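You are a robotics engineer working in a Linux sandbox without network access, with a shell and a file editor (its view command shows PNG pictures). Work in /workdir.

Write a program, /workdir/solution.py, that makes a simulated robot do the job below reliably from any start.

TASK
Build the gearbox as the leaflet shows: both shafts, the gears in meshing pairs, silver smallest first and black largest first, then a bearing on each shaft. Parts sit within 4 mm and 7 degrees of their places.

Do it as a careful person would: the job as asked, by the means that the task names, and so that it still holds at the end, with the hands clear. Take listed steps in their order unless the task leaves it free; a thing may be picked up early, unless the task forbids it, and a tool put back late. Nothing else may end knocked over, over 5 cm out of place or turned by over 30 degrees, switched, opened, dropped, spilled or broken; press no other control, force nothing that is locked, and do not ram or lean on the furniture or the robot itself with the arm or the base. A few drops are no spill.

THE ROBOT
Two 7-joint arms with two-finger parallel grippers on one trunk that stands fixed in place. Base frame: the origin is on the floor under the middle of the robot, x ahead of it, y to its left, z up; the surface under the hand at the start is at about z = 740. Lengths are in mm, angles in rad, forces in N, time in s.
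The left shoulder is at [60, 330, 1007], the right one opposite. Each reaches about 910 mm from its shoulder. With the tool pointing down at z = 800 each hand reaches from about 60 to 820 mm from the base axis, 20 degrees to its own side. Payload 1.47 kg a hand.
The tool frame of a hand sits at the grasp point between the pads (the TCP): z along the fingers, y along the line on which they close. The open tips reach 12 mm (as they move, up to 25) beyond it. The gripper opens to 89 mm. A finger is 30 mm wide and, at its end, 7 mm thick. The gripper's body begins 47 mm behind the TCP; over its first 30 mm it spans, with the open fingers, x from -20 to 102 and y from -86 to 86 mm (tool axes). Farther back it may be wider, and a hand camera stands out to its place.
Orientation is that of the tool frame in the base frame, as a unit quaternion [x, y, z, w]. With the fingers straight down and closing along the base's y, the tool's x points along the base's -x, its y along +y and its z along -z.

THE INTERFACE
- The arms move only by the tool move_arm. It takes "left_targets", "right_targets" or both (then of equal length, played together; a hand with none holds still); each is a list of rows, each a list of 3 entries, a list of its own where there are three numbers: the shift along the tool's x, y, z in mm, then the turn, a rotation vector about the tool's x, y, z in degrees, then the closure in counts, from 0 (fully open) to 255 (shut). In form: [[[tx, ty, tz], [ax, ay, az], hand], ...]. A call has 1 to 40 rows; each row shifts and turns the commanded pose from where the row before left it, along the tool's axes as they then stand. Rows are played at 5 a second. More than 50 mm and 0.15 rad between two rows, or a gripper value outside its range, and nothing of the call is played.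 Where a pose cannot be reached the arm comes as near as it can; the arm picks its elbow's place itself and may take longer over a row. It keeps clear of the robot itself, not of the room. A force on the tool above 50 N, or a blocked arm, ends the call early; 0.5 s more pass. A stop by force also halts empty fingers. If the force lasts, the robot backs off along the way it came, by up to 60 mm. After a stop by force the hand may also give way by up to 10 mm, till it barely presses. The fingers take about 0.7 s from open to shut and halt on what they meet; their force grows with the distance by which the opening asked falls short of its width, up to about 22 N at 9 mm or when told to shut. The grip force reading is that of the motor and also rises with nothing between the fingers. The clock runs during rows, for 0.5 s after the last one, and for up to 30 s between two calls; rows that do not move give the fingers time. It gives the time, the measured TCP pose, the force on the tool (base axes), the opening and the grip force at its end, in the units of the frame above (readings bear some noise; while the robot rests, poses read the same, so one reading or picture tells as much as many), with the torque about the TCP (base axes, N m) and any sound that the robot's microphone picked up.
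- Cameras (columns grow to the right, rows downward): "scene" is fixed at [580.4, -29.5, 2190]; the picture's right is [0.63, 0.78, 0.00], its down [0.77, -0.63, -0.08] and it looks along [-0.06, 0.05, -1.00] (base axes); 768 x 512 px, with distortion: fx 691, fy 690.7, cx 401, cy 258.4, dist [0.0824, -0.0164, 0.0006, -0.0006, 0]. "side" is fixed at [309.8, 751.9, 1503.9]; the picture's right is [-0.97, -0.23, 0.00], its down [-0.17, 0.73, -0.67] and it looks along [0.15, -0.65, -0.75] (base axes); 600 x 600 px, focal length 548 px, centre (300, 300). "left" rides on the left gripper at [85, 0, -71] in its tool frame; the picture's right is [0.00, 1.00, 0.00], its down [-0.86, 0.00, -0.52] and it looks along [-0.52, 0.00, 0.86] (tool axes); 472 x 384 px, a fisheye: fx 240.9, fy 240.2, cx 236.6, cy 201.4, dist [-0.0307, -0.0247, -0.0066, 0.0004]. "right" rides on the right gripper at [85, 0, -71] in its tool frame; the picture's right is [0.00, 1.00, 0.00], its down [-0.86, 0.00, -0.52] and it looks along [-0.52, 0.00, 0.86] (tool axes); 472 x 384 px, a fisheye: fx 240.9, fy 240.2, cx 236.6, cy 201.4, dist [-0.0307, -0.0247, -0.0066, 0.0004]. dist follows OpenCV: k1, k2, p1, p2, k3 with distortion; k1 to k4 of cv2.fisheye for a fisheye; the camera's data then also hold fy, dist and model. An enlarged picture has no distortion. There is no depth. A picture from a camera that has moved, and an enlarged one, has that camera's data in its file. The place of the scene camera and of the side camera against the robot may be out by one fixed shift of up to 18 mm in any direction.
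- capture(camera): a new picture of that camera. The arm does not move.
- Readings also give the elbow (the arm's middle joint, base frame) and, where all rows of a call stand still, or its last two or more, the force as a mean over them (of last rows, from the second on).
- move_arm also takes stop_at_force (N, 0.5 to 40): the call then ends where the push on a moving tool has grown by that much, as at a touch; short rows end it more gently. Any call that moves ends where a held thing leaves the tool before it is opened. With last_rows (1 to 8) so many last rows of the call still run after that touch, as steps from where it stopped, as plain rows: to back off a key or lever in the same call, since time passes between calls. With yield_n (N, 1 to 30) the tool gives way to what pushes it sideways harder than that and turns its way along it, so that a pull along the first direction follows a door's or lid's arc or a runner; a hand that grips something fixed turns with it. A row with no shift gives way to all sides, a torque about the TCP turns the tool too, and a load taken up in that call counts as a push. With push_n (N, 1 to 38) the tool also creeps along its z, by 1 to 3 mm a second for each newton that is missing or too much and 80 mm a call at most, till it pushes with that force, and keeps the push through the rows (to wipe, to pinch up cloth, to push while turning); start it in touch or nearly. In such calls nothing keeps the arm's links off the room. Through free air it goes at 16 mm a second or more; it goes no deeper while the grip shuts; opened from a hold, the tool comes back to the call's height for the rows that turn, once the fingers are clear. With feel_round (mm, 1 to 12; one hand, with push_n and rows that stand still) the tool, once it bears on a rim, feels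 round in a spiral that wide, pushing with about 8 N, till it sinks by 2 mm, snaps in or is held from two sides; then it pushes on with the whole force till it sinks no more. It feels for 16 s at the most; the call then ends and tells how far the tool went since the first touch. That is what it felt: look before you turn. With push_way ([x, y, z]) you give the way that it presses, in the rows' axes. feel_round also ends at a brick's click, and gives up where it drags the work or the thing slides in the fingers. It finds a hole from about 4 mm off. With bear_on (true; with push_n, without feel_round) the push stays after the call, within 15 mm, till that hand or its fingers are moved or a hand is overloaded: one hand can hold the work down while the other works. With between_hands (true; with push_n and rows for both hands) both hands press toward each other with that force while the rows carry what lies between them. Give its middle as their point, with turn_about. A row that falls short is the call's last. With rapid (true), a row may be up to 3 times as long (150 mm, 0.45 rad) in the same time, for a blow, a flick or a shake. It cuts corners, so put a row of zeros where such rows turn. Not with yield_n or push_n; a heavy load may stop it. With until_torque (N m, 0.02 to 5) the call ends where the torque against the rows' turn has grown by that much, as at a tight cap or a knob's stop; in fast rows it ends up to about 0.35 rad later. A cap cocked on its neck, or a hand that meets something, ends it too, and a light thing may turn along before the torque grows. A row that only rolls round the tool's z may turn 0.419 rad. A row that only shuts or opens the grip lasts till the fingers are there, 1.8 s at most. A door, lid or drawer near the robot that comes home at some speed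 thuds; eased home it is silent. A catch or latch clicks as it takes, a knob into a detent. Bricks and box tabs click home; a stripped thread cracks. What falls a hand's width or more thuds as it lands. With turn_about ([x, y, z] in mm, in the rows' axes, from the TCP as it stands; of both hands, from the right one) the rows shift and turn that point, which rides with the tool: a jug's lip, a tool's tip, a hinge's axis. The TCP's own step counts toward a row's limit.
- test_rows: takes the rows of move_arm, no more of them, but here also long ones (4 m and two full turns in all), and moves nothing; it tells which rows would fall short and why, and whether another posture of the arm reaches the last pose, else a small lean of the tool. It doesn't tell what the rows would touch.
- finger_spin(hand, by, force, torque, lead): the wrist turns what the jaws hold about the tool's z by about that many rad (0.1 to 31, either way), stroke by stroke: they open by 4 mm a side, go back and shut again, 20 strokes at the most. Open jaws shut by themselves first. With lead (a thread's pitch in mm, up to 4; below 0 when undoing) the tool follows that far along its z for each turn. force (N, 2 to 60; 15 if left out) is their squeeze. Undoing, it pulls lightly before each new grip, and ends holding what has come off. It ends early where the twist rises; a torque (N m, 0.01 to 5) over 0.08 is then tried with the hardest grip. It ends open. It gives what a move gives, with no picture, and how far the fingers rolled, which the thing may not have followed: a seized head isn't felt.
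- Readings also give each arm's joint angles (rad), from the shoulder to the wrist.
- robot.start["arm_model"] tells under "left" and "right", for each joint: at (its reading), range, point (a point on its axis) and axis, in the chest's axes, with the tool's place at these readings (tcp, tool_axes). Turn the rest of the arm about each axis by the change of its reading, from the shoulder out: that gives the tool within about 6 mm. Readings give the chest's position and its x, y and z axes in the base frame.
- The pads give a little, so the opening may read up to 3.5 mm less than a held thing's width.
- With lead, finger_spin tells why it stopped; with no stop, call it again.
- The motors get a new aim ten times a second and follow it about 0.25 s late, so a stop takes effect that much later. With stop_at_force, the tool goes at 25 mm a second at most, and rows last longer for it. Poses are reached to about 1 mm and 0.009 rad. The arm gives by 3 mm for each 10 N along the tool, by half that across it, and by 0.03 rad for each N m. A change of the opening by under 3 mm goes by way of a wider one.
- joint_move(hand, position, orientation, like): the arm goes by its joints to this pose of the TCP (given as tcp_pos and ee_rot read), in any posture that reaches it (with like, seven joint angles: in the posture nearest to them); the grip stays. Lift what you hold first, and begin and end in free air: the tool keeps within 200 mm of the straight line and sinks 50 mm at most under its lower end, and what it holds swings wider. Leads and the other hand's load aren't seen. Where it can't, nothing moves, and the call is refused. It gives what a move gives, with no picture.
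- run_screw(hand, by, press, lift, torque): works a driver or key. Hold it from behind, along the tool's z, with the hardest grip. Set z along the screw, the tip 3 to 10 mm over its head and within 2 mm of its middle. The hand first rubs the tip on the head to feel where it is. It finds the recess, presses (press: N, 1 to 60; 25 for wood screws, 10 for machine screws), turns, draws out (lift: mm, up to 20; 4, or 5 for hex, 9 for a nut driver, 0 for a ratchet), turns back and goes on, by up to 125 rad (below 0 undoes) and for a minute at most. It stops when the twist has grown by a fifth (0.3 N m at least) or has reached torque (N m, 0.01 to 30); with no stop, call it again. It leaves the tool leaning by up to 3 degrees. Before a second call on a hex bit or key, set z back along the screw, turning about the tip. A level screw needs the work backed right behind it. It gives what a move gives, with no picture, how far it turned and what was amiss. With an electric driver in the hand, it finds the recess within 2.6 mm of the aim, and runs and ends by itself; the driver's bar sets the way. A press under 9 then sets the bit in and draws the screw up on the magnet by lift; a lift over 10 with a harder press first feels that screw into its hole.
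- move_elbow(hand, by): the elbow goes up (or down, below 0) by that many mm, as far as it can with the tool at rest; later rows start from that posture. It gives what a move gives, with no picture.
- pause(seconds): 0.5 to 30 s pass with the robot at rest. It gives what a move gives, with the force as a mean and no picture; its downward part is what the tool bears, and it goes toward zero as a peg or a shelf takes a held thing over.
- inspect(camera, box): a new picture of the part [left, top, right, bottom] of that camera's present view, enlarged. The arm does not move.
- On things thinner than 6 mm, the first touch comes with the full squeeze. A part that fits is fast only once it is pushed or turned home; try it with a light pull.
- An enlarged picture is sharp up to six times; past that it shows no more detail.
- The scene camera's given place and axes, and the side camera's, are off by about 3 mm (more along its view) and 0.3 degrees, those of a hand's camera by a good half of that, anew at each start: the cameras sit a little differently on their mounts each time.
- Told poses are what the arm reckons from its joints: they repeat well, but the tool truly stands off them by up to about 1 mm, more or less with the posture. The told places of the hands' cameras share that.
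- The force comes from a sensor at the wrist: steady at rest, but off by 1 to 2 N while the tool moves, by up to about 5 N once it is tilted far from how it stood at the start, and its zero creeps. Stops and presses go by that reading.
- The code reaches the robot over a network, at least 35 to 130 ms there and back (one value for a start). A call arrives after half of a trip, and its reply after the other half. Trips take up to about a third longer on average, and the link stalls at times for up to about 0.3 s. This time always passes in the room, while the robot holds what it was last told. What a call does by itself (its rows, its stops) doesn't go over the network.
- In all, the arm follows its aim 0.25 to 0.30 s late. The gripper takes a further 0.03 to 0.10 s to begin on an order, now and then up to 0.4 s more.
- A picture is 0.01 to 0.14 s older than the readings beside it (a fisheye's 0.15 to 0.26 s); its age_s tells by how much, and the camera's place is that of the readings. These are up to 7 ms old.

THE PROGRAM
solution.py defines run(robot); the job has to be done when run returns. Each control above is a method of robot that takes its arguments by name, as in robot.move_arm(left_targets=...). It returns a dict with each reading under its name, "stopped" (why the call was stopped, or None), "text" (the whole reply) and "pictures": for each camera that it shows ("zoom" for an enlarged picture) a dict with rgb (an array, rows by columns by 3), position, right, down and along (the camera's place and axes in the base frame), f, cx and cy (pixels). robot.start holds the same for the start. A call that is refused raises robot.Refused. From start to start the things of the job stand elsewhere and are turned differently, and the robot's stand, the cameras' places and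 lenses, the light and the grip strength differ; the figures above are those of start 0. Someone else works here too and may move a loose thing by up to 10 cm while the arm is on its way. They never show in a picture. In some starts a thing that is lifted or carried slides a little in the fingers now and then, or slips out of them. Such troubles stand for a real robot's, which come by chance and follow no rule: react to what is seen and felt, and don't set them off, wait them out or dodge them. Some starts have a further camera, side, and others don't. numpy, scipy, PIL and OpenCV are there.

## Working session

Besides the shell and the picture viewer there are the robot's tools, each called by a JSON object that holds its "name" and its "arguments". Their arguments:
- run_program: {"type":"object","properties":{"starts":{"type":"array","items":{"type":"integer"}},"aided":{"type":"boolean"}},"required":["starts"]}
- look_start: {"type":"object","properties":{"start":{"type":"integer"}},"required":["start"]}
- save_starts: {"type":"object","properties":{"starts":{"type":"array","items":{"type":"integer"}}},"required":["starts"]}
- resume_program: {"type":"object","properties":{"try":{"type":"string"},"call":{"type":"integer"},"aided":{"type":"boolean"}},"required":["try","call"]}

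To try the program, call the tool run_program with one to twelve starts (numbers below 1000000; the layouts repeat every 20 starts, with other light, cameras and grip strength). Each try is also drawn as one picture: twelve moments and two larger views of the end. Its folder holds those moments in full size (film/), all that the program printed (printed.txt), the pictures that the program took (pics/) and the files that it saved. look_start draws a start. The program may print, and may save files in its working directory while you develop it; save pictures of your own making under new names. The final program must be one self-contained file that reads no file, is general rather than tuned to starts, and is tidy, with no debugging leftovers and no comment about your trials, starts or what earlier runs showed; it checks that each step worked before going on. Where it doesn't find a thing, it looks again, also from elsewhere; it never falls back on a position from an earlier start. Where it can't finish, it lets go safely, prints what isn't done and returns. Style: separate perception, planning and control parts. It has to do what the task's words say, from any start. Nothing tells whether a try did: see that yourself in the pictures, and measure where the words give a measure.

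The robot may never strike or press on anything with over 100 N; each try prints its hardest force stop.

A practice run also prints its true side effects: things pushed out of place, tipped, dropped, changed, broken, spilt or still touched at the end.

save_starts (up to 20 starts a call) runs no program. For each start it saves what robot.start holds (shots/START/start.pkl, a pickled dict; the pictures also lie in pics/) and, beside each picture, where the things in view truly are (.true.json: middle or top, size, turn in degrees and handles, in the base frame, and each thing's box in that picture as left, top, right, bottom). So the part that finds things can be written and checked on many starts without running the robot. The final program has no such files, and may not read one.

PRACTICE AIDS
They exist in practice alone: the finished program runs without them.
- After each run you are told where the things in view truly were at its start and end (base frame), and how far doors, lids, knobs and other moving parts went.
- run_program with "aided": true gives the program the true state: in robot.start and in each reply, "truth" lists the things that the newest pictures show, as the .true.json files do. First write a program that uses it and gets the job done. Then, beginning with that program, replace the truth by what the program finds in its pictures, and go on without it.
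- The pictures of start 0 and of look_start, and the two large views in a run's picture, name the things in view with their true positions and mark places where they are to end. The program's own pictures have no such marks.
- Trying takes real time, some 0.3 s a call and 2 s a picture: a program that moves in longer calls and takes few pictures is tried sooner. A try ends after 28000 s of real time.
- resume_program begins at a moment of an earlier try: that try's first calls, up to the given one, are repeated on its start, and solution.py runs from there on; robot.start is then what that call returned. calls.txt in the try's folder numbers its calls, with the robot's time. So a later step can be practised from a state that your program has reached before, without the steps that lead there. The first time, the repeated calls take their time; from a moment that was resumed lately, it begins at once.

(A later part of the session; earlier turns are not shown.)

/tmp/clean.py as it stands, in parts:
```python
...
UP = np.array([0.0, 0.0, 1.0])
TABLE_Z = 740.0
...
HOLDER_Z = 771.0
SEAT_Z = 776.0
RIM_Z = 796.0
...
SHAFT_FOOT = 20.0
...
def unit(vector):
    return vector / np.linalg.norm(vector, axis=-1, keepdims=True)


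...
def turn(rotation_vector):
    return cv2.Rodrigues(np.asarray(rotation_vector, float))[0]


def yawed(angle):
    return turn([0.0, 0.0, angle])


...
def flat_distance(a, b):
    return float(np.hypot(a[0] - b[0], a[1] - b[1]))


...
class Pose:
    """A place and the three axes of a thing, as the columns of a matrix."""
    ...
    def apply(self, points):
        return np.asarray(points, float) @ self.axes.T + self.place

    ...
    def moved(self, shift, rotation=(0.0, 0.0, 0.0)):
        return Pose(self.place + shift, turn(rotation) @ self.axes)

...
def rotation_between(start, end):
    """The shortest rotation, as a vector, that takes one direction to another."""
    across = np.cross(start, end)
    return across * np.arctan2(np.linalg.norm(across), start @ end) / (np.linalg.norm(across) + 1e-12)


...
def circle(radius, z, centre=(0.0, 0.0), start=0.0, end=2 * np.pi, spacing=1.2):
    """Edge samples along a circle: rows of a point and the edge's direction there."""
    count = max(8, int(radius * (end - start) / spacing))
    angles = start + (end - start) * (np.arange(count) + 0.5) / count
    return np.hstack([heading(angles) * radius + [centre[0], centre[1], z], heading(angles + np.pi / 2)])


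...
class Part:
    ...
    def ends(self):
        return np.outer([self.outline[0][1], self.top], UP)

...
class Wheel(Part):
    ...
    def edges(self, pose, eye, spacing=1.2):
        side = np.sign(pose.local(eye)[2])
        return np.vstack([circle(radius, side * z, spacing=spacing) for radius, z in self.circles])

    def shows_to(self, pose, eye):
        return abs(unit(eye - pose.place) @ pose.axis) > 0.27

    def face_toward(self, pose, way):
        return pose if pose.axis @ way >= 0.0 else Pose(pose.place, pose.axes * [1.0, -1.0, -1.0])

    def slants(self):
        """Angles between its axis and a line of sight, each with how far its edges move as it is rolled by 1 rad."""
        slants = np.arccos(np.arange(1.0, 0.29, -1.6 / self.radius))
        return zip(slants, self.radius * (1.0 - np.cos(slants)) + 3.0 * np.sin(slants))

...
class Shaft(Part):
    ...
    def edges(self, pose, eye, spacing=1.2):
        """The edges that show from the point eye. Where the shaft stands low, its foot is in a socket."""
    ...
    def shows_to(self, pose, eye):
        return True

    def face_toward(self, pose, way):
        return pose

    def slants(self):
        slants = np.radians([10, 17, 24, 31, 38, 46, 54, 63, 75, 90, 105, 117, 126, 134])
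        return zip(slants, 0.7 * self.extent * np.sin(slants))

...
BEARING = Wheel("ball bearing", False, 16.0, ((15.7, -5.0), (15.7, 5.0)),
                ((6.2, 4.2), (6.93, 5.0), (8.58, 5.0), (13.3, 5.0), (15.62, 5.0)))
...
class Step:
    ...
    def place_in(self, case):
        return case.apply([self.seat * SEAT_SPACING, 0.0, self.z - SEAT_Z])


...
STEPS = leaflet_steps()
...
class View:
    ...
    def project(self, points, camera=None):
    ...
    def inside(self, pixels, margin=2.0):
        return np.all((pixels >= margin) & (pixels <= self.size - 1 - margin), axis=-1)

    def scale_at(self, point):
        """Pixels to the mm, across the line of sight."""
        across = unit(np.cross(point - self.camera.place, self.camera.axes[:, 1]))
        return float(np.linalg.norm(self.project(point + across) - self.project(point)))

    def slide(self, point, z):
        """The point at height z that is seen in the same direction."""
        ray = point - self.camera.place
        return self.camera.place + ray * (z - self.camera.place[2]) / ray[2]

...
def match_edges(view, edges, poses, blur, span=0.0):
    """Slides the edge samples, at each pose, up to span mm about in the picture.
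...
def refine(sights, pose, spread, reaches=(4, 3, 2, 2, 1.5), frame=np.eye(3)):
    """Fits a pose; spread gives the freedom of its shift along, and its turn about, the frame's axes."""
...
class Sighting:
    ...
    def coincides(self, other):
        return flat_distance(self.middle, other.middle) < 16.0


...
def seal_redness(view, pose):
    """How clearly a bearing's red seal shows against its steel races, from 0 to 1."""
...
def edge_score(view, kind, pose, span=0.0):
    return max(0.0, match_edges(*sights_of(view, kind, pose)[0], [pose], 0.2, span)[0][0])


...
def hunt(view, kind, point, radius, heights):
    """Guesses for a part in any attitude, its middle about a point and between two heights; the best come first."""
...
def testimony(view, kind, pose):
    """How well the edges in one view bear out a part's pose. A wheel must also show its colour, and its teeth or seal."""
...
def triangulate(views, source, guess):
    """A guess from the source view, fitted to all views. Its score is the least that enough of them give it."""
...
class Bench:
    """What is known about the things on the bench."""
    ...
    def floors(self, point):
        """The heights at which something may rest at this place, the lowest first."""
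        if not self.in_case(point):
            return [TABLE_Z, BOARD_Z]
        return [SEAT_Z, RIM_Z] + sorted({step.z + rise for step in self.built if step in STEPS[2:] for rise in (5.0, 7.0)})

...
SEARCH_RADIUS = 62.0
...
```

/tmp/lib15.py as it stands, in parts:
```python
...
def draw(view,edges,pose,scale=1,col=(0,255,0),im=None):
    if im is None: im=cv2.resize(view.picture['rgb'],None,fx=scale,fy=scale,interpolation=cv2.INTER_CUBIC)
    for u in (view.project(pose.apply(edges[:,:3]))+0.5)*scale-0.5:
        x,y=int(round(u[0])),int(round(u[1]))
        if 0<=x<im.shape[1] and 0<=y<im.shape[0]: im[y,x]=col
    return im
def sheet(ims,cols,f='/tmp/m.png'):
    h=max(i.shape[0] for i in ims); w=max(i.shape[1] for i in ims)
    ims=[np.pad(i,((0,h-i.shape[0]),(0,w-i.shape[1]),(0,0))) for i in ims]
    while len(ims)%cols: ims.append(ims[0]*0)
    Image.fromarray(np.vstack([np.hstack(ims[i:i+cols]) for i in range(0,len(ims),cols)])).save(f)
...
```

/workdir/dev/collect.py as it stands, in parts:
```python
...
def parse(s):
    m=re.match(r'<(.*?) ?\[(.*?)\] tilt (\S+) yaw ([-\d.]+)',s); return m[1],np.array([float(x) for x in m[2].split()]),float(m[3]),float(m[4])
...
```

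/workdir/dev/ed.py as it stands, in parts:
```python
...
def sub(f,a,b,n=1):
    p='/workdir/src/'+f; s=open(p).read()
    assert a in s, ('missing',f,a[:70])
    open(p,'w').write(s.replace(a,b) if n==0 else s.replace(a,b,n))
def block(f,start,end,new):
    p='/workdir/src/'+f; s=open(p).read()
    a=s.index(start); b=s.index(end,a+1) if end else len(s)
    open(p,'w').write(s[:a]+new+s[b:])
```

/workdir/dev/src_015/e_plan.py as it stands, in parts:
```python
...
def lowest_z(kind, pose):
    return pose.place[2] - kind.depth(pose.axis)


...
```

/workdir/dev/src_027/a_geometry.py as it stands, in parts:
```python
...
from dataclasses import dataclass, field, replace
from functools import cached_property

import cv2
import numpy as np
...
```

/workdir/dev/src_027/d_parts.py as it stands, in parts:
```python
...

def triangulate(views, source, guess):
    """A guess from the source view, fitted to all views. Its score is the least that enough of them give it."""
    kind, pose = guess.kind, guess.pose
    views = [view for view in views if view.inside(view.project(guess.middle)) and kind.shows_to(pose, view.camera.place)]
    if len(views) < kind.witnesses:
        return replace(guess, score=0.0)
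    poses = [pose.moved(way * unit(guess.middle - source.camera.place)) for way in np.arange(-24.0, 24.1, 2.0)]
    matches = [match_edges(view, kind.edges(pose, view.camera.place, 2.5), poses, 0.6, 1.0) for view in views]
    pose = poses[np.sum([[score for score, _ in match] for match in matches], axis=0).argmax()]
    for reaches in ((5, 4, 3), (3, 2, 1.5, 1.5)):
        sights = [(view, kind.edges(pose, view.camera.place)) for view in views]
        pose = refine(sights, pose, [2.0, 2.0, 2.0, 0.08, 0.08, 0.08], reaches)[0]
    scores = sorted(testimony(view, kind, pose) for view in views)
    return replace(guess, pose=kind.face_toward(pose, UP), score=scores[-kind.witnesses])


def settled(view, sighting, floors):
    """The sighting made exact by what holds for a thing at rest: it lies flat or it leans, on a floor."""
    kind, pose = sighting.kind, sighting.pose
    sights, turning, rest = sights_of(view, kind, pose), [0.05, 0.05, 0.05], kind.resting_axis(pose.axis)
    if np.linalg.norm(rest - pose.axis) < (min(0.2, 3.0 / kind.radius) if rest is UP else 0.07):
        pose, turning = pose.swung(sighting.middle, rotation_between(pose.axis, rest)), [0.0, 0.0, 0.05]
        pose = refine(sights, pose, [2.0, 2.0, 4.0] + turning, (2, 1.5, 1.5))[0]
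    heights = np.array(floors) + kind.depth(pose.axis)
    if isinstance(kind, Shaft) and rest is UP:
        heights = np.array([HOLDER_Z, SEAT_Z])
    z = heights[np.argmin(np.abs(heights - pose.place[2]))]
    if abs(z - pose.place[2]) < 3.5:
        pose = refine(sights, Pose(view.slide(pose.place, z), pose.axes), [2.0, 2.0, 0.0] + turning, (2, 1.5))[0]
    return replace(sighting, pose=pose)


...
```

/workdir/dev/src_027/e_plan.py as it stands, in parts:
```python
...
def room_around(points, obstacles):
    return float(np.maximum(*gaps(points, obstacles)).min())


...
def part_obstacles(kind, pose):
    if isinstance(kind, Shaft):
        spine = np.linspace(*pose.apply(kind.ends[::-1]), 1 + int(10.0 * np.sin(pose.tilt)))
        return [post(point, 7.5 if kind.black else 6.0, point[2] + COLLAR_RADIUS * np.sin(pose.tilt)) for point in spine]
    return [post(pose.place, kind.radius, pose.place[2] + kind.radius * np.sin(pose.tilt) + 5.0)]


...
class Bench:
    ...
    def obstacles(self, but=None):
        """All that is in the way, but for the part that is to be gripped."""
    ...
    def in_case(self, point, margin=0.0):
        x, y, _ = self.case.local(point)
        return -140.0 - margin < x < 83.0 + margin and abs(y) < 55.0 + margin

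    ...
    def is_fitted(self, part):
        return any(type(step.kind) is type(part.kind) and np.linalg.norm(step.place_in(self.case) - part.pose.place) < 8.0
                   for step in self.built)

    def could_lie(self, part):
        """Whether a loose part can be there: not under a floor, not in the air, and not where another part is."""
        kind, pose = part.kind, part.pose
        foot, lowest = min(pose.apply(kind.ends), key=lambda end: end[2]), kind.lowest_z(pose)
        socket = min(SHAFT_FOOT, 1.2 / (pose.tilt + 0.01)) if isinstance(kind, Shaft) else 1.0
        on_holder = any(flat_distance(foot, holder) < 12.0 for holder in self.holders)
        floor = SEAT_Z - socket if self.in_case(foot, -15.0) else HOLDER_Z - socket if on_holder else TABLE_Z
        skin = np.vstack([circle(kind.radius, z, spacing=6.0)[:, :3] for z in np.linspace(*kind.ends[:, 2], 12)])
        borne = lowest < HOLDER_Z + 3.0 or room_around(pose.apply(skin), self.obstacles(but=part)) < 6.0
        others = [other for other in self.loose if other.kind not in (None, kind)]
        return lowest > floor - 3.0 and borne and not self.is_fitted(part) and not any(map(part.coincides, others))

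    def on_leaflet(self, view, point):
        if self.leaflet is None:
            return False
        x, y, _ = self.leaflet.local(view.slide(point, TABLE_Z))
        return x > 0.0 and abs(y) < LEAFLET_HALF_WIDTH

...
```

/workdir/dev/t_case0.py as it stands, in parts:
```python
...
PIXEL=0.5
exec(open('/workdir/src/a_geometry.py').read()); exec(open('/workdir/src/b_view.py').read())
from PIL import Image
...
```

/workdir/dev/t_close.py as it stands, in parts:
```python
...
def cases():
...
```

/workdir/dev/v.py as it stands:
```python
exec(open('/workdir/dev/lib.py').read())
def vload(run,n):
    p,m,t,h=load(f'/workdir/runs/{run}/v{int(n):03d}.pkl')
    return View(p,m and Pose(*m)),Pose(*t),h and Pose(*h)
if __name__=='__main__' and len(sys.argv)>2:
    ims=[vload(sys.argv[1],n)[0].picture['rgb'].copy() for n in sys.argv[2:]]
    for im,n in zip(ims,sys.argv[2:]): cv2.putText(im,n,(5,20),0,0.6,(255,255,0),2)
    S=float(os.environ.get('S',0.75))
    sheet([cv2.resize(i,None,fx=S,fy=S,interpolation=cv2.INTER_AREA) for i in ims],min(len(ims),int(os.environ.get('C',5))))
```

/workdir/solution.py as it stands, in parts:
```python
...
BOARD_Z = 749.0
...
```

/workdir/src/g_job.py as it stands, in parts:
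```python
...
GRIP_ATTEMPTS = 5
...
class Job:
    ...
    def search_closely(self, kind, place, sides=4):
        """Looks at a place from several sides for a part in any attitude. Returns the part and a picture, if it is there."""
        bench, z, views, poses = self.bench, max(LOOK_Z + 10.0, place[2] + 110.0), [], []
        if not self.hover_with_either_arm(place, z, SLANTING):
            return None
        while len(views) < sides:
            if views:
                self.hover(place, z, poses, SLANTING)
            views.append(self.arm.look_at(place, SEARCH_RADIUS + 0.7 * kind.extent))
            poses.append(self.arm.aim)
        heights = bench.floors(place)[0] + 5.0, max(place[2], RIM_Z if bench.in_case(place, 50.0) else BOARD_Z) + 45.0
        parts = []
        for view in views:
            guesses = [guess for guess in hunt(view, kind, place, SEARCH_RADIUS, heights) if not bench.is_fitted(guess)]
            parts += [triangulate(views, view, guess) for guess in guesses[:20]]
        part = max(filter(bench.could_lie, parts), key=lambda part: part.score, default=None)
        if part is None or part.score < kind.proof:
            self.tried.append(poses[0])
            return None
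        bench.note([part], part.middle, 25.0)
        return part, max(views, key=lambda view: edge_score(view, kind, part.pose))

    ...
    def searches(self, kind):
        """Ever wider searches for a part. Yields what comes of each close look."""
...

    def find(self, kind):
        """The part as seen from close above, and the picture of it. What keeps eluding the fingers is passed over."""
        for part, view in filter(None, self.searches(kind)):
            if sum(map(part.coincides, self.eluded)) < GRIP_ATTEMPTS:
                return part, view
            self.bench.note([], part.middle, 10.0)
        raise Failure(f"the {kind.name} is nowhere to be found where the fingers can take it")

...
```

```bash
cd /workdir; python3 - <<'E'
exec(open('dev/ed.py').read())
block('e_plan.py',"    def could_lie(self, part):","    def on_leaflet(",'''    def could_lie(self, part):
        """Whether a loose part can be there: not under a floor, not in the air, and not where another part is."""
        kind, pose = part.kind, part.pose
        foot, lowest = min(pose.apply(kind.ends), key=lambda end: end[2]), kind.lowest_z(pose)
        socket = min(SHAFT_FOOT, 1.2 / (pose.tilt + 0.01)) if isinstance(kind, Shaft) else 1.0
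        on_holder = any(flat_distance(foot, holder) < 12.0 for holder in self.holders)
        floor = SEAT_Z - socket if self.in_case(foot, -15.0) else HOLDER_Z - socket if on_holder else TABLE_Z
        skin = pose.apply(np.vstack([circle(kind.radius, z, spacing=4.0)[:, :3] for z in np.linspace(*kind.ends[:, 2], 16)]))
        borne = lowest < HOLDER_Z + 3.0 or room_around(skin, self.obstacles(but=part)) < 6.0
        pierced = any(room_around(skin, part_obstacles(step.kind, Pose(step.place_in(self.case)))) < -3.0
                      for step in STEPS[:2] if step in self.built)
        taken = self.is_fitted(part) or any(part.coincides(other) for other in self.loose if other.kind not in (None, kind))
        return lowest > floor - 3.0 and borne and not pierced and not taken

''')
sub('g_job.py',"""        part = max(filter(bench.could_lie, parts), key=lambda part: part.score, default=None)
        if part is None or part.score < kind.proof:
            self.tried.append(poses[0])
            return None
""","""        parts = [part for part in parts if part.score >= kind.proof and bench.could_lie(part) and not self.given_up(part)]
        if not parts:
            self.tried.append(poses[0])
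            return None
        part = max(parts, key=lambda part: part.score)
""")
sub('g_job.py',"""    def find(self, kind):
        \"\"\"The part as seen from close above, and the picture of it. What keeps eluding the fingers is passed over.\"\"\"
        for part, view in filter(None, self.searches(kind)):
            if sum(map(part.coincides, self.eluded)) < GRIP_ATTEMPTS:
""","""    def given_up(self, part):
        \"\"\"Whether what is seen at this place keeps eluding the fingers.\"\"\"
        return sum(map(part.coincides, self.eluded)) >= GRIP_ATTEMPTS

    def find(self, kind):
        \"\"\"The part as seen from close above, and the picture of it.\"\"\"
        for part, view in filter(None, self.searches(kind)):
            if not self.given_up(part):
""")
E
grep -n "search_closely\|look_at v" runs/029_start8/log.txt | cut -c1-420 | grep -B1 search_closely | grep -v "^--" | tail -40; cat dev/lib.py; cat dev/t_close4.py | head -50
```

```text
28:  look_at v012
29:  search_closely ball bearing at [ 428.1  -215.74  791.  ] -> <ball bearing [ 431.61 -195.92  848.79] tilt 89.0 yaw -179.2 sc 0.39>  of [<ball bearing [ 431.33 -195.91  839.53] tilt 0.6 yaw -103.9 sc 0.62>, <ball bearing [ 385.96 -172.51  791.28] tilt 65.3 yaw -160.8 sc 0.00>, <ball bearing [ 400.53 -179.84  808.39] tilt 44.1 yaw -37.1 sc 0.00>]
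56:  look_at v021
57:  search_closely ball bearing at [ 428.1  -215.74  791.  ] -> <ball bearing [ 432.14 -196.04  848.04] tilt 88.4 yaw -141.6 sc 0.46>  of [<ball bearing [ 432.14 -196.04  848.04] tilt 88.4 yaw -141.6 sc 0.46>, <ball bearing [ 384.82 -172.91  788.64] tilt 72.2 yaw -150.9 sc 0.00>, <ball bearing [ 441.86 -266.99  782.68] tilt 80.5 yaw 48.0 sc 0.00>]
84:  look_at v030
85:  search_closely ball bearing at [ 428.1  -215.74  791.  ] -> <ball bearing [ 431.73 -196.14  848.67] tilt 88.3 yaw -163.2 sc 0.38>  of [<ball bearing [ 431.55 -195.63  839.46] tilt 1.5 yaw -103.2 sc 0.66>, <ball bearing [ 384.51 -171.81  787.56] tilt 72.6 yaw -153.0 sc 0.00>, <ball bearing [ 402.14 -180.59  809.72] tilt 43.5 yaw -37.6 sc 0.00>]
112:  look_at v039
113:  search_closely ball bearing at [ 428.1  -215.74  791.  ] -> <ball bearing [ 432.33 -196.12  848.61] tilt 89.3 yaw 86.8 sc 0.47>  of [<ball bearing [ 432.33 -196.12  848.61] tilt 89.3 yaw 86.8 sc 0.47>, <ball bearing [ 385.75 -173.03  789.68] tilt 71.5 yaw -153.8 sc 0.00>, <ball bearing [ 440.57 -153.42  743.33] tilt 70.6 yaw -71.2 sc 0.00>]
140:  look_at v048
141:  search_closely ball bearing at [ 428.1  -215.74  791.  ] -> <ball bearing [ 432.33 -196.28  848.62] tilt 88.9 yaw 101.6 sc 0.46>  of [<ball bearing [ 432.33 -196.28  848.62] tilt 88.9 yaw 101.6 sc 0.46>, <ball bearing [ 455.17 -253.87  769.26] tilt 88.5 yaw -160.3 sc 0.00>, <ball bearing [ 370.52 -208.35  742.45] tilt 85.1 yaw -114.1 sc 0.00>]
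168:  look_at v057
169:  search_closely ball bearing at [ 428.1  -215.74  791.  ] -> <ball bearing [ 432.15 -196.2   848.66] tilt 89.2 yaw 95.4 sc 0.47>  of [<ball bearing [ 432.15 -196.2   848.66] tilt 89.2 yaw 95.4 sc 0.47>, <ball bearing [ 455.04 -253.29  766.73] tilt 86.6 yaw -163.4 sc 0.00>, <ball bearing [ 470.59 -247.36  733.78] tilt 62.8 yaw -103.7 sc 0.00>]
177:  look_at v061
178:  search_closely ball bearing at [ 447.62 -109.93  791.  ] -> None  of [<ball bearing [438.67 -73.24 829.88] tilt 9.0 yaw 91.2 sc 0.00>, <ball bearing [ 408.73 -122.18  764.42] tilt 82.6 yaw 62.1 sc 0.00>, <ball bearing [ 495.81 -158.81  762.87] tilt 39.0 yaw 121.5 sc 0.00>]
224:  look_at v073
225:  search_closely ball bearing at [ 236. -654.  759.] -> None  of [<ball bearing [ 243.5  -584.05  723.38] tilt 84.4 yaw -78.5 sc 0.00>, <ball bearing [ 226.62 -607.04  750.25] tilt 63.3 yaw -132.0 sc 0.00>, <ball bearing [ 234.36 -674.24  718.47] tilt 62.2 yaw -146.9 sc 0.00>]
233:  look_at v077
234:  search_closely ball bearing at [ 195. -700.  759.] -> None  of [<ball bearing [ 208.79 -659.71  749.69] tilt 48.4 yaw 173.3 sc 0.00>, <ball bearing [ 238.7  -662.65  715.62] tilt 83.0 yaw 143.8 sc 0.00>, <ball bearing [ 253.69 -716.43  746.73] tilt 68.9 yaw 143.4 sc 0.00>]
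250:  look_at v085
251:  search_closely ball bearing at [ 428.14 -215.41  791.  ] -> <ball bearing [ 432.22 -195.7   848.88] tilt 86.2 yaw 135.5 sc 0.43>  of [<ball bearing [ 432.12 -195.93  839.52] tilt 0.6 yaw 114.1 sc 0.68>, <ball bearing [ 460.42 -260.8   763.66] tilt 66.3 yaw -105.4 sc 0.00>, <ball bearing [ 380.19 -223.47  766.45] tilt 73.6 yaw -56.8 sc 0.00>]
267:  look_at v093
268:  search_closely ball bearing at [ 447.47 -109.56  791.  ] -> None  of [<ball bearing [480.9  -92.72 832.32] tilt 14.0 yaw 3.4 sc 0.00>, <ball bearing [ 464.29 -148.    766.9 ] tilt 77.2 yaw 75.4 sc 0.00>, <ball bearing [426.86 -62.76 762.69] tilt 79.2 yaw -21.8 sc 0.00>]
import sys,pickle,glob,time,os,json
PIXEL=float(os.environ.get('PIXEL',0.5))
for _f in sorted(glob.glob('/workdir/src/[a-z]_*.py')): exec(compile(open(_f).read(),_f,'exec'))
from PIL import Image
np.set_printoptions(precision=2,suppress=True,linewidth=200)
def load(f): return pickle.load(open(f,'rb'))
def draw(view,edges,pose,scale=1,col=(0,255,0),im=None):
    if im is None: im=cv2.resize(view.picture['rgb'],None,fx=scale,fy=scale,interpolation=cv2.INTER_CUBIC)
    for u in (view.project(pose.apply(edges[:,:3]))+0.5)*scale-0.5:
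        x,y=int(round(u[0])),int(round(u[1]))
        if 0<=x<im.shape[1] and 0<=y<im.shape[0]: im[y,x]=col
    return im
def sheet(ims,cols,f='/tmp/m.png'):
    h=max(i.shape[0] for i in ims); w=max(i.shape[1] for i in ims)
    ims=[np.pad(i,((0,h-i.shape[0]),(0,w-i.shape[1]),(0,0))) for i in ims]
    while len(ims)%cols: ims.append(ims[0]*0)
    Image.fromarray(np.vstack([np.hstack(ims[i:i+cols]) for i in range(0,len(ims),cols)])).save(f)
def rect(view,pose,xs,ys,z):
    P=np.stack(np.broadcast_arrays(xs[None,:],ys[:,None],z),-1).astype(float)
    return sample(view.rgb,view.project(pose.apply(P)))
CAL=load('/workdir/dev/cal.pkl')
def hview(s,name):
    p=load(f'/workdir/runs/009_start{s}/{name}.pkl')
    d=[np.linalg.norm(np.array(p['position'])-p['last'][h+'_tcp_pos']) for h in('left','right')]
    h=('left','right')[int(np.argmin(d))]
    return View(p,Pose(*CAL[s,h]))
def hovers(word):
    for s in (2,6,8,11,14,19):
        for i,t in enumerate(load(f'/workdir/runs/009_start{s}/truth.pkl')):
            if word in t['name'] and 'board' not in t['name'] and 'leaflet' not in t['name'] and os.path.exists(f'/workdir/runs/009_start{s}/p{i}_hover.pkl'): yield s,i,t
def sviews(s):
    run=f'/workdir/runs/009_start{s}/'; T=load(run+'truth.pkl')
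    sv=View(load(run+'scene.pkl')); tiles=[View(load(f)) for f in sorted(glob.glob(run+'tile*.pkl'))]
    case=find_case([sv]+tiles,(200,-400),(750,400),(0,1))
    shift=np.array(T[0]['centre'])-case.apply([-22.3,0,-8])
    return [View(v.picture,Pose(v.camera.axes.T@shift)) for v in [sv]+tiles],T
def pload(f):
    j=json.load(open(f[:-4]+'.json')); j['rgb']=np.array(Image.open(f).convert('RGB')); return j
exec(open('/workdir/dev/t_close.py').read().split("if __name__=='__main__':")[0])
half=int(sys.argv[1])
for run,kind,place,ns,found in list(cases())[half::2]:
    views=[vload(run,n)[0] for n in ns]
    heights=(781.0 if place[2]>780 else 745.0),max(place[2],RIM_Z if place[2]>775 else BOARD_Z)+45.0
    parts=[]
    for view in views:
        parts+=[triangulate(views,view,g) for g in hunt(view,kind,place,SEARCH_RADIUS,heights)[:14]]
    p=max(parts,key=lambda p:p.score)
    ok=(found is None and p.score<kind.proof) or (found is not None and p.score>=kind.proof and np.linalg.norm(p.pose.place-found)<3)
    print('ok ' if ok else 'DIFF',run,kind.name,place,ns[0],found,p.pose.place,'tilt %.0f'%np.degrees(p.pose.tilt),round(p.score,2),flush=True)
```

```bash
cd /workdir; C=4 S=0.6 python3 dev/v.py 029_start8 78 79 80 81 82 83 84 85
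```

```text
(no output)
```

View /tmp/m.png

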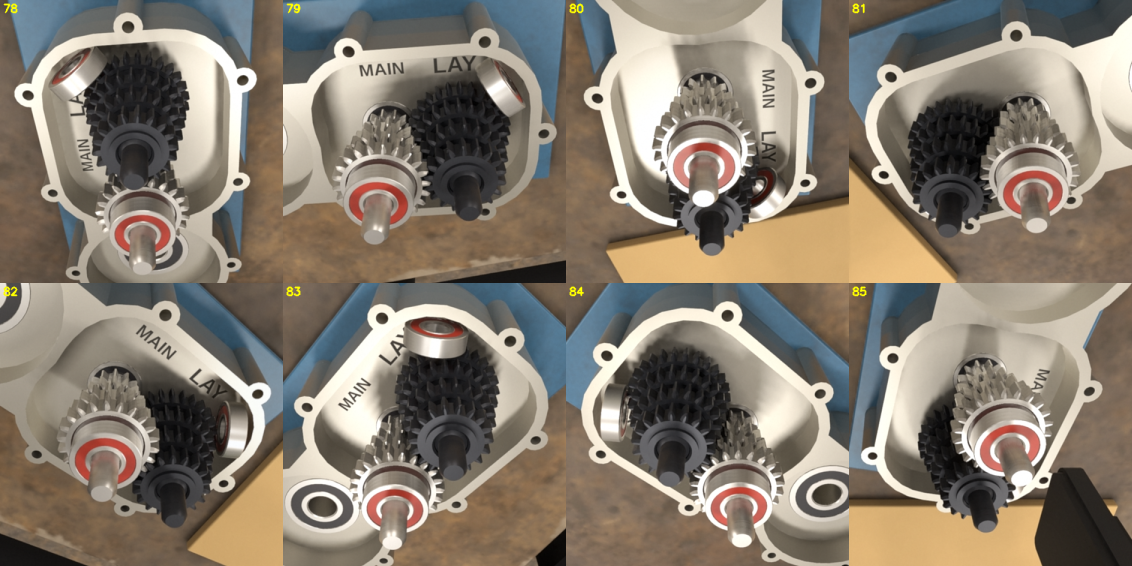

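```bash
cd /workdir; cat > /tmp/t13.py <<'E'
exec(open('/workdir/dev/t_close.py').read().split("if __name__=='__main__':")[0])
case=Pose(np.array([431.73,-196.07,776.]),yawed(np.radians(-100.5)))
b=Bench(case=case); b.built={s:Pose(s.place_in(case)) for s in STEPS[:11]}
kind=BEARING; place=np.array([428.1,-215.7,791.])
for ns in (range(78,86),range(9,13),range(18,22),range(27,31)):
    t=time.time()
    views=[vload('029_start8',n)[0] for n in ns]
    heights = b.floors(place)[0] + 5.0, max(place[2], RIM_Z) + 45.0
    parts=[]
    for view in views:
        gs=[g for g in hunt(view,kind,place,SEARCH_RADIUS,heights) if not b.is_fitted(g)]
        parts+=[triangulate(views,view,g) for g in gs[:20]]
    print(list(ns),'%.0fs'%(time.time()-t))
    for p in sorted(parts,key=lambda p:-p.score)[:6]: print('  ',p.pose.place,'tilt %.0f'%np.degrees(p.pose.tilt),round(p.score,2),b.could_lie(p))
    for p in sorted([p for p in parts if np.linalg.norm(p.pose.place-[448.7,-262.7,792])<5],key=lambda p:-p.score)[:3]: print('  real',p.pose.place,p.pose.axis,round(p.score,2),b.could_lie(p),[round(testimony(v,kind,p.pose),2) for v in views])
E
head -20 dev/t_close.py; python3 /tmp/t13.py
```

```text
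exec(open('/workdir/dev/v.py').read().split("if __name__")[0])
import re
cv2.setNumThreads(1)
KINDS={k.name:k for k in SILVER_GEARS+BLACK_GEARS+[BEARING]+SHAFTS}
def cases():
    seen=set()
    for f in sorted(glob.glob("/workdir/runs/0[12]*/log.txt")):
        run=f.split('/')[-2]
        if run<'016': continue
        vs=[]
        for l in open(f,errors='replace'):
            m=re.match(r'\s*look_at v(\d+)',l)
            if m: vs.append(int(m[1]))
            m=re.match(r'\s*search_closely (.*?) at \[(.*?)\] -> (None|<.*?\[(.*?)\])',l)
            if m:
                place=np.array(m[2].split(),float); key=(run,m[1],tuple(np.rint(place/10)))
                if key in seen: continue
                seen.add(key)
                yield run,KINDS[m[1]],place,vs[-4:],None if m[3]=='None' else np.array(m[4].split(),float)
if __name__=='__main__':
[78, 79, 80, 81, 82, 83, 84, 85] 30s
   [ 431.28 -196.07  839.53] tilt 1 0.66 False
   [ 431.66 -195.17  839.46] tilt 3 0.63 False
   [ 432.32 -196.33  849.15] tilt 89 0.48 False
   [ 432.22 -196.85  848.24] tilt 89 0.44 False
   [ 431.97 -195.68  849.12] tilt 85 0.42 False
   [ 432.01 -196.32  848.64] tilt 89 0.38 False
  real [ 447.53 -264.34  791.37] [0.19 0.46 0.87] 0.0 True [0.0, 0.0, 0.0, 0.0, 0.0, 0.0, 0.0, 0.0]
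  real [ 451.24 -262.68  789.7 ] [-0.52  0.85  0.05] 0.0 True [0.0, 0.0, 0.0, 0.0, 0.0, 0.0, 0.0, 0.0]
  real [ 450.82 -261.45  791.29] [-0.46  0.88  0.06] 0.0 True [0.0, 0.0, 0.0, 0.0, 0.0, 0.0, 0.0, 0.0]
[9, 10, 11, 12] 11s
   [ 431.32 -195.91  839.54] tilt 1 0.62 False
   [ 431.55 -195.85  847.67] tilt 87 0.43 False
   [ 431.64 -196.11  848.63] tilt 88 0.38 False
   [ 424.25 -192.49  839.12] tilt 84 0.0 False
   [ 385.01 -171.88  789.87] tilt 66 0.0 True
   [ 417.35 -190.19  807.61] tilt 79 0.0 True
  real [ 448.22 -264.35  793.42] [-0.01  0.51  0.86] 0.0 True [0.0, 0.0, 0.0, 0.0]
[18, 19, 20, 21] 12s
   [ 431.84 -196.11  847.28] tilt 89 0.44 False
   [ 431.73 -196.41  848.68] tilt 85 0.42 False
   [ 424.38 -192.62  838.36] tilt 82 0.0 False
   [ 384.86 -172.9   788.61] tilt 72 0.0 True
   [ 417.16 -191.07  806.53] tilt 81 0.0 True
   [ 382.84 -170.37  783.82] tilt 43 0.0 True
  real [ 449.17 -261.59  794.44] [ 0.45 -0.89  0.03] 0.0 True [0.0, 0.0, 0.0, 0.0]
  real [ 453.28 -261.55  791.51] [ 0.64 -0.77  0.02] 0.0 True [0.0, 0.0, 0.0, 0.0]
  real [ 453.08 -261.58  793.53] [-0.15  0.77  0.61] 0.0 True [0.0, 0.0, 0.0, 0.0]
[27, 28, 29, 30] 12s
   [ 431.96 -195.85  847.75] tilt 87 0.44 False
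   [ 431.72 -196.49  848.67] tilt 85 0.43 False
   [ 424.23 -192.34  838.57] tilt 82 0.0 False
   [ 384.56 -172.01  788.2 ] tilt 74 0.0 True
   [ 401.6  -179.56  808.71] tilt 46 0.0 True
   [ 440.69 -266.8   780.52] tilt 81 0.0 False
  real [ 448.81 -263.73  793.52] [0.01 0.46 0.89] 0.0 True [0.0, 0.0, 0.0, 0.0]
```

```bash
cd /workdir; cat > /tmp/t14.py <<'E'
exec(open('/workdir/dev/t_close.py').read().split("if __name__=='__main__':")[0])
kind=BEARING
pose=Pose(np.array([448.74,-262.73,791.94]),turn(rotation_between(UP,unit(np.array([-0.37,0.93,0.01])))))
views=[vload('029_start8',n)[0] for n in range(78,86)]
vs=[v for v in views if kind.shows_to(pose,v.camera.place)]
for reaches in ((5, 4, 3), (3, 2, 1.5, 1.5)):
    p2 = refine([(v, kind.edges(pose, v.camera.place)) for v in vs], pose, [2.0, 2.0, 2.0, 0.08, 0.08, 0.08], reaches)[0]
ims=[]
for p in (pose,p2):
  print(p.place,p.axis)
  for v in views:
    eye=v.camera.place; f=kind.face_toward(p,eye-p.place)
    print('  cos %.2f edge %.2f red %.2f test %.2f'%(abs(unit(eye-p.place)@p.axis),edge_score(v,kind,p,0.4),seal_redness(v,f),testimony(v,kind,p)))
    im=draw(v,kind.edges(p,eye),p,3); u=((v.project(p.place)+.5)*3).astype(int)
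    im=np.pad(im,((150,150),(150,150),(0,0))); ims.append(im[u[1]:u[1]+300,u[0]:u[0]+300])
sheet(ims[:8],4)
E
python3 /tmp/t14.py
```

```text
[ 448.74 -262.73  791.94] [-0.37  0.93  0.01]
  cos 0.22 edge 0.64 red 0.27 test 0.00
  cos 0.11 edge 0.54 red 0.02 test 0.00
  cos 0.61 edge 0.41 red 0.00 test 0.00
  cos 0.60 edge 0.02 red 0.00 test 0.00
  cos 0.30 edge 0.66 red 0.85 test 0.66
  cos 0.35 edge 0.63 red 1.00 test 0.63
  cos 0.15 edge 0.38 red 0.01 test 0.00
  cos 0.71 edge 0.00 red 0.00 test 0.00
[ 448.93 -262.64  792.06] [-0.37  0.93  0.01]
  cos 0.22 edge 0.59 red 0.25 test 0.00
  cos 0.11 edge 0.53 red 0.00 test 0.00
  cos 0.61 edge 0.42 red 0.00 test 0.00
  cos 0.60 edge 0.05 red 0.00 test 0.00
  cos 0.30 edge 0.63 red 0.87 test 0.63
  cos 0.35 edge 0.62 red 1.00 test 0.62
  cos 0.15 edge 0.38 red 0.01 test 0.00
  cos 0.71 edge 0.00 red 0.00 test 0.00
```

View /tmp/m.png

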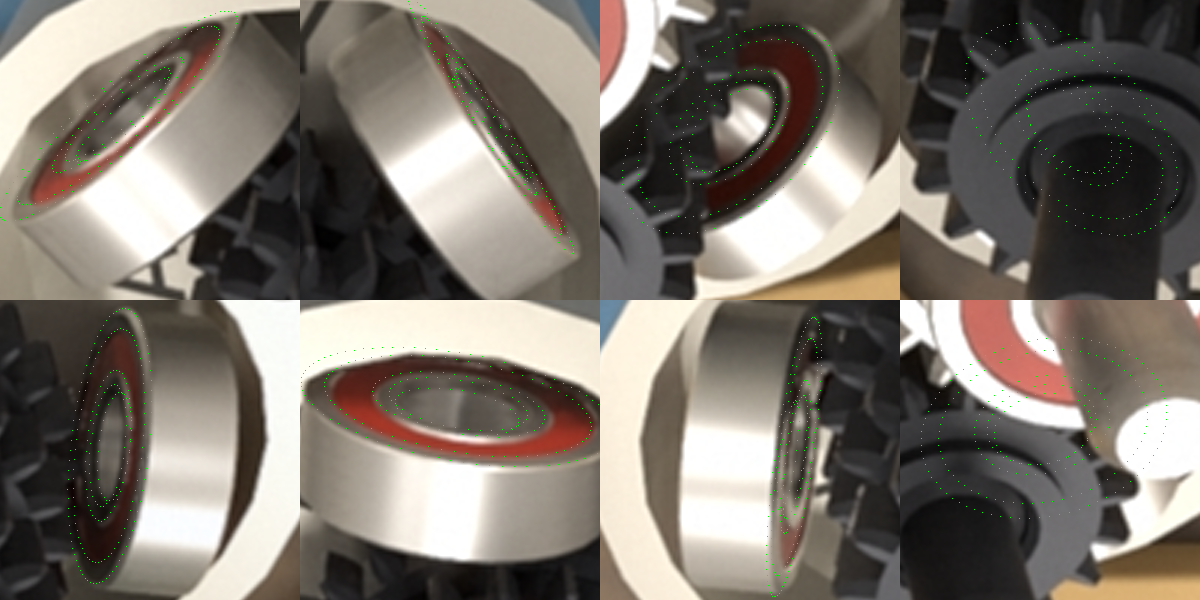

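```bash
cd /workdir; cat > /tmp/t15.py <<'E'
exec(open('/workdir/dev/t_close.py').read().split("if __name__=='__main__':")[0])
kind=BEARING
pose=Pose(np.array([448.74,-262.73,791.94]),turn(rotation_between(UP,unit(np.array([-0.37,0.93,0.01])))))
place=np.array([428.1,-215.7,791.])
print([round(np.cos(s),2) for s,_ in kind.slants()])
for n in (78,80,82,83):
    v=vload('029_start8',n)[0]
    eye=v.camera.place
    print(n,'angle off',np.linalg.norm(place-eye)*np.arccos(unit(place-eye)@unit(pose.place-eye)), 'dist',np.linalg.norm(pose.place-eye))
    heights=(781,841)
    print([ (np.linalg.norm(v.slide(place, z) - eye) + share * 62) for z, share in zip(heights, (0.6, -0.1))])
    gs=hunt(v,kind,place,SEARCH_RADIUS,heights)
    for i,g in enumerate(gs):
        d=np.linalg.norm(v.project(g.pose.place)-v.project(pose.place))/v.scale_at(pose.place)
        if d<8: print('  rank',i,'of',len(gs),g.pose.place,g.pose.axis,round(g.score,2),'cos %.2f'%abs(unit(eye-g.pose.place)@g.pose.axis))
E
python3 /tmp/t15.py
```

```text
[np.float64(1.0), np.float64(0.9), np.float64(0.8), np.float64(0.7), np.float64(0.6), np.float64(0.5), np.float64(0.4), np.float64(0.3)]
78 angle off 50.335879937789 dist 215.5869947251039
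[np.float64(282.21167426720245), np.float64(166.80368574434047)]
  rank 17 of 24 [ 470.57 -240.53  733.5 ] [ 0.31 -0.93  0.22] 0.34 cos 0.43
  rank 22 of 24 [ 469.49 -236.11  734.41] [-0.23  0.08  0.97] 0.26 cos 0.90
  rank 23 of 24 [ 469.06 -233.08  734.09] [-0.27 -0.38  0.88] 0.24 cos 1.00
80 angle off 42.25393052993411 dist 258.2801047165467
[np.float64(281.8090974015949), np.float64(166.1357844018192)]
  rank 5 of 24 [ 445.5  -274.02  768.47] [ 0.66 -0.03  0.75] 0.53 cos 0.59
  rank 6 of 24 [ 450.77 -277.13  772.32] [-0.57  0.81  0.13] 0.5 cos 0.61
  rank 7 of 24 [ 445.86 -272.61  770.01] [ 0.63 -0.16  0.76] 0.48 cos 0.51
  rank 8 of 24 [ 451.81 -276.54  773.82] [-0.64  0.76  0.04] 0.46 cos 0.51
  rank 9 of 24 [ 445.73 -273.55  768.45] [0.55 0.03 0.83] 0.45 cos 0.68
  rank 21 of 24 [ 443.61 -273.34  768.75] [0.32 0.27 0.91] 0.3 cos 0.89
82 angle off 50.052483909821184 dist 241.61264977306558
[np.float64(283.0542629853823), np.float64(167.64932148772556)]
  rank 2 of 24 [ 433.96 -280.22  758.98] [-0.35  0.93  0.09] 0.55 cos 0.37
  rank 5 of 24 [ 427.13 -274.53  758.37] [ 0.55 -0.69  0.47] 0.53 cos 0.30
  rank 8 of 24 [ 441.83 -272.22  771.77] [-0.45  0.89  0.07] 0.48 cos 0.30
  rank 14 of 24 [ 434.62 -283.14  759.29] [ 0.6  -0.26  0.76] 0.36 cos 0.71
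  rank 16 of 24 [ 434.65 -283.38  757.91] [ 0.63 -0.16  0.76] 0.36 cos 0.77
  rank 17 of 24 [ 434.89 -284.28  759.17] [ 0.6  -0.41  0.69] 0.35 cos 0.59
  rank 19 of 24 [ 438.86 -277.69  777.45] [0.4  0.07 0.91] 0.33 cos 0.91
  rank 21 of 24 [ 455.91 -251.97  813.29] [ 0.36 -0.53  0.76] 0.28 cos 0.50
  rank 22 of 24 [ 432.11 -288.21  762.32] [0.38 0.48 0.79] 0.28 cos 1.00
83 angle off 47.8096710692184 dist 208.5399364584303
[np.float64(282.21632139900777), np.float64(166.98348181455486)]
  rank 0 of 24 [ 448.87 -264.09  795.55] [ 0.4  -0.92 -0.01] 0.69 cos 0.35
  rank 5 of 24 [ 444.49 -256.19  770.79] [ 0.42 -0.91  0.04] 0.63 cos 0.40
  rank 9 of 24 [ 429.94 -242.56  722.02] [ 0.43 -0.89  0.13] 0.58 cos 0.48
  rank 10 of 24 [ 437.17 -240.31  722.42] [ 0.42 -0.9   0.11] 0.55 cos 0.46
  rank 12 of 24 [ 439.26 -247.15  720.34] [-0.17  0.62  0.76] 0.49 cos 0.51
  rank 22 of 24 [ 439.56 -250.06  770.27] [ 0.22 -0.33  0.92] 0.21 cos 1.00
```

```bash
cd /workdir; cat > /tmp/t16.py <<'E'
exec(open('/workdir/dev/t_close.py').read().split("if __name__=='__main__':")[0])
kind=BEARING
place=np.array([428.1,-215.7,791.])
allv=[vload('029_start8',n)[0] for n in range(78,86)]
source=allv[5]; guess=hunt(source,kind,place,SEARCH_RADIUS,(781,841))[0]
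pose=guess.pose
views = [view for view in allv if view.inside(view.project(guess.middle)) and kind.shows_to(pose, view.camera.place)]
print([allv.index(v)+78 for v in views],[round(abs(unit(v.camera.place-pose.place)@pose.axis),2) for v in allv])
poses = [pose.moved(way * unit(guess.middle - source.camera.place)) for way in np.arange(-24.0, 24.1, 2.0)]
matches = [match_edges(view, kind.edges(pose, view.camera.place, 2.5), poses, 0.6, 1.0) for view in views]
M=np.array([[score for score, _ in match] for match in matches]); print(M)
print(triangulate(allv,source,guess))
E
python3 /tmp/t16.py
```

```text
[80, 81, 82, 83, 85] [np.float64(0.2), np.float64(0.11), np.float64(0.61), np.float64(0.62), np.float64(0.29), np.float64(0.35), np.float64(0.18), np.float64(0.72)]
[[ 0.01 -0.05 -0.08  0.01  0.06  0.19  0.29  0.29  0.12  0.07  0.06  0.14  0.24  0.44  0.49  0.41  0.19  0.22  0.09  0.03  0.03 -0.03  0.02  0.01  0.02]
 [ 0.04  0.09  0.1   0.06  0.04  0.08  0.02  0.   -0.    0.1   0.19  0.14  0.11  0.12  0.   -0.07 -0.08 -0.09 -0.13 -0.08  0.05  0.05  0.06  0.15  0.14]
 [ 0.11  0.09  0.02  0.07  0.07  0.09  0.11  0.13  0.15  0.17  0.15  0.25  0.44  0.51  0.58  0.54  0.39  0.17  0.12  0.05  0.06  0.05  0.05  0.04  0.09]
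 [ 0.52  0.54  0.56  0.57  0.59  0.59  0.6   0.61  0.61  0.64  0.65  0.67  0.68  0.69  0.68  0.69  0.69  0.69  0.68  0.66  0.65  0.62  0.62  0.62  0.62]
 [ 0.11  0.07  0.   -0.07 -0.11 -0.07 -0.05 -0.06 -0.05 -0.02 -0.08 -0.12 -0.09 -0.16 -0.17 -0.07 -0.01  0.06  0.12  0.12  0.1   0.05 -0.02 -0.03 -0.06]]
Sighting(kind=Wheel(name='ball bearing', black=False, radius=16.0, outline=((15.7, -5.0), (15.7, 5.0)), circles=((6.2, 4.2), (6.93, 5.0), (8.58, 5.0), (13.3, 5.0), (15.62, 5.0)), teeth=0), pose=Pose(place=array([ 448.52, -263.51,  793.66]), axes=array([[ 0.07,  0.92, -0.4 ],
       [ 0.02,  0.4 ,  0.92],
       [ 1.  , -0.07,  0.01]])), score=0.0, close_up=True, fallen=True)
```

```bash
cd /workdir; python3 - <<'E'
exec(open('dev/ed.py').read())
sub('d_parts.py',"""    matches = [match_edges(view, kind.edges(pose, view.camera.place, 2.5), poses, 0.6, 1.0) for view in views]
    pose = poses[np.sum([[score for score, _ in match] for match in matches], axis=0).argmax()]
    for reaches in ((5, 4, 3), (3, 2, 1.5, 1.5)):
        sights = [(view, kind.edges(pose, view.camera.place)) for view in views]
""","""    matches = np.array([[score for score, _ in match_edges(view, kind.edges(pose, view.camera.place, 2.5), poses, 0.6, 1.0)]
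                        for view in views])
    best = matches.sum(0).argmax()
    pose, clear = poses[best], matches[:, best] >= min(0.2, np.sort(matches[:, best])[-kind.witnesses])
    for reaches in ((5, 4, 3), (3, 2, 1.5, 1.5)):
        sights = [(view, kind.edges(pose, view.camera.place)) for view in compress(views, clear)]
""")
sub('a_geometry.py',"from functools import cached_property\n","from functools import cached_property\nfrom itertools import compress\n")
sub('d_parts.py','''"""A guess from the source view, fitted to all views. Its score is the least that enough of them give it."""''','''"""A guess from the source view, fitted to the views that show it. Its score is the least that enough of them give it."""''')
E
python3 /tmp/t16.py | tail -3;  python3 /tmp/t13.py
```

```text
Sighting(kind=Wheel(name='ball bearing', black=False, radius=16.0, outline=((15.7, -5.0), (15.7, 5.0)), circles=((6.2, 4.2), (6.93, 5.0), (8.58, 5.0), (13.3, 5.0), (15.62, 5.0)), teeth=0), pose=Pose(place=array([ 448.4 , -263.17,  792.53]), axes=array([[ 0.06,  0.92, -0.39],
       [ 0.03,  0.39,  0.92],
       [ 1.  , -0.07,  0.  ]])), score=0.5717769489895449, close_up=True, fallen=True)
[78, 79, 80, 81, 82, 83, 84, 85] 26s
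   [ 431.28 -196.07  839.53] tilt 1 0.66 False
   [ 431.66 -195.17  839.46] tilt 3 0.63 False
   [ 448.4  -263.17  792.53] tilt 90 0.57 True
   [ 432.17 -196.57  848.44] tilt 90 0.48 False
   [ 432.24 -196.15  848.76] tilt 89 0.45 False
   [ 431.99 -195.68  849.14] tilt 85 0.41 False
  real [ 448.4  -263.17  792.53] [-0.39  0.92  0.  ] 0.57 True [0.0, 0.0, 0.0, 0.0, 0.57, 0.7, 0.0, 0.0]
  real [ 448.38 -264.42  791.9 ] [0.05 0.52 0.85] 0.0 True [0.0, 0.0, 0.0, 0.0, 0.0, 0.0, 0.0, 0.0]
  real [ 451.14 -262.69  789.83] [-0.52  0.85  0.06] 0.0 True [0.0, 0.0, 0.0, 0.0, 0.0, 0.0, 0.0, 0.0]
[9, 10, 11, 12] 10s
   [ 431.32 -195.91  839.54] tilt 1 0.62 False
   [ 431.55 -195.85  847.67] tilt 87 0.43 False
   [ 431.64 -196.11  848.63] tilt 88 0.38 False
   [ 424.25 -192.49  839.12] tilt 84 0.0 False
   [ 384.83 -171.71  789.73] tilt 61 0.0 True
   [ 417.35 -190.19  807.61] tilt 79 0.0 True
  real [ 448.08 -264.7   794.1 ] [-0.01  0.51  0.86] 0.0 True [0.0, 0.0, 0.0, 0.0]
[18, 19, 20, 21] 10s
   [ 431.84 -196.11  847.28] tilt 89 0.44 False
   [ 431.73 -196.41  848.68] tilt 85 0.42 False
   [ 424.38 -192.62  838.36] tilt 82 0.0 False
   [ 385.15 -172.28  790.48] tilt 72 0.0 True
   [ 417.16 -191.07  806.53] tilt 81 0.0 True
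   [ 382.31 -170.24  783.67] tilt 42 0.0 True
  real [ 449.17 -261.59  794.44] [ 0.45 -0.89  0.03] 0.0 True [0.0, 0.0, 0.0, 0.0]
  real [ 453.28 -261.55  791.51] [ 0.64 -0.77  0.02] 0.0 True [0.0, 0.0, 0.0, 0.0]
[27, 28, 29, 30] 10s
   [ 431.96 -195.85  847.75] tilt 87 0.44 False
   [ 431.72 -196.49  848.67] tilt 85 0.43 False
   [ 424.23 -192.34  838.57] tilt 82 0.0 False
   [ 385.11 -171.59  790.81] tilt 74 0.0 True
   [ 402.08 -180.37  809.34] tilt 43 0.0 True
   [ 441.37 -266.4   780.42] tilt 81 0.0 False
  real [ 448.93 -263.94  794.08] [-0.03  0.5   0.86] 0.0 True [0.0, 0.0, 0.0, 0.0]
```

```bash
cd /workdir; cat > dev/t_close5.py <<'E'
exec(open('/workdir/dev/t_close.py').read().split("if __name__=='__main__':")[0])
new=triangulate
src=open('/workdir/dev/src_027/d_parts.py').read(); a=src.index('def triangulate'); exec(src[a:src.index('def settled')]); old=triangulate
half=int(sys.argv[1])
for run,kind,place,ns,found in list(cases())[half::4]:
    views=[vload(run,n)[0] for n in ns]
    heights=(781.0 if place[2]>780 else 745.0),max(place[2],RIM_Z if place[2]>775 else BOARD_Z)+45.0
    gs=[(view,g) for view in views for g in hunt(view,kind,place,SEARCH_RADIUS,heights)[:12]]
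    o,p=[max((f(views,v,g) for v,g in gs),key=lambda p:p.score) for f in (old,new)]
    same=(o.score<kind.proof and p.score<kind.proof) or (o.score>=kind.proof and p.score>=kind.proof and np.linalg.norm(p.middle-o.middle)<1.5)
    print('ok  ' if same else 'DIFF',run,kind.name,ns[0],found,'old',o.pose.place,round(o.score,2),'new',p.pose.place,'tilt %.0f'%np.degrees(p.pose.tilt),round(p.score,2),flush=True)
print('END')
E
for h in 0 1; do OMP_NUM_THREADS=1 OPENBLAS_NUM_THREADS=1 nohup python3 dev/t_close5.py $h > /tmp/reg$h.txt 2>&1 & done
dev/build.sh clean; awk 'length>125' solution.py | wc -l;  awk 'length>130 {print FILENAME": "FNR": "length}' src/*.py
cat > /tmp/unused.py <<'E'
import ast,re,collections
s=open('/workdir/solution.py').read(); t=ast.parse(s)
names=[]
for n in ast.walk(t):
    if isinstance(n,(ast.FunctionDef,ast.ClassDef)): names.append(n.name)
for n in t.body:
    if isinstance(n,ast.Assign):
        for x in n.targets:
            names+=[y.id for y in ast.walk(x) if isinstance(y,ast.Name)]
    if isinstance(n,(ast.Import,ast.ImportFrom)): names+=[a.asname or a.name for a in n.names]
used=collections.Counter([n.id for n in ast.walk(t) if isinstance(n,ast.Name) and isinstance(n.ctx,ast.Load)]+[n.attr for n in ast.walk(t) if isinstance(n,ast.Attribute) and isinstance(n.ctx,ast.Load)])
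print([n for n in names if not used[n] and not n.startswith('__')])
for f in ast.walk(t):
    if isinstance(f,ast.FunctionDef):
        st={n.id for n in ast.walk(f) if isinstance(n,ast.Name) and isinstance(n.ctx,ast.Store)}|{a.arg for a in f.args.args}
        ld={n.id for n in ast.walk(f) if isinstance(n,ast.Name) and isinstance(n.ctx,ast.Load)}
        if st-ld-{'_','self'}: print(f.name,st-ld-{'_','self'})
attrs={n.attr for n in ast.walk(t) if isinstance(n,ast.Attribute) and isinstance(n.ctx,ast.Store)}
print([a for a in attrs if not used[a]])
import builtins
defined=set(names)|set(dir(builtins))|{n.id for n in ast.walk(t) if isinstance(n,ast.Name) and isinstance(n.ctx,ast.Store)}|{a.arg for n in ast.walk(t) if isinstance(n,ast.arguments) for a in n.args+n.kwonlyargs+[x for x in (n.vararg,n.kwarg) if x]}|{n.name for n in ast.walk(t) if isinstance(n,ast.ExceptHandler)}
print('undefined',{n.id for n in ast.walk(t) if isinstance(n,ast.Name)}-defined)
E
python3 /tmp/unused.py
```

```text
2097 solution.py
13
src/d_parts.py: 172: 133
src/d_parts.py: 185: 133
src/e_plan.py: 33: 137
src/e_plan.py: 418: 131
src/f_arm.py: 116: 138
[]
resting_axis {'axis'}
shows_to {'pose', 'eye'}
face_toward {'way'}
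state {'view'}
[]
undefined set()
```

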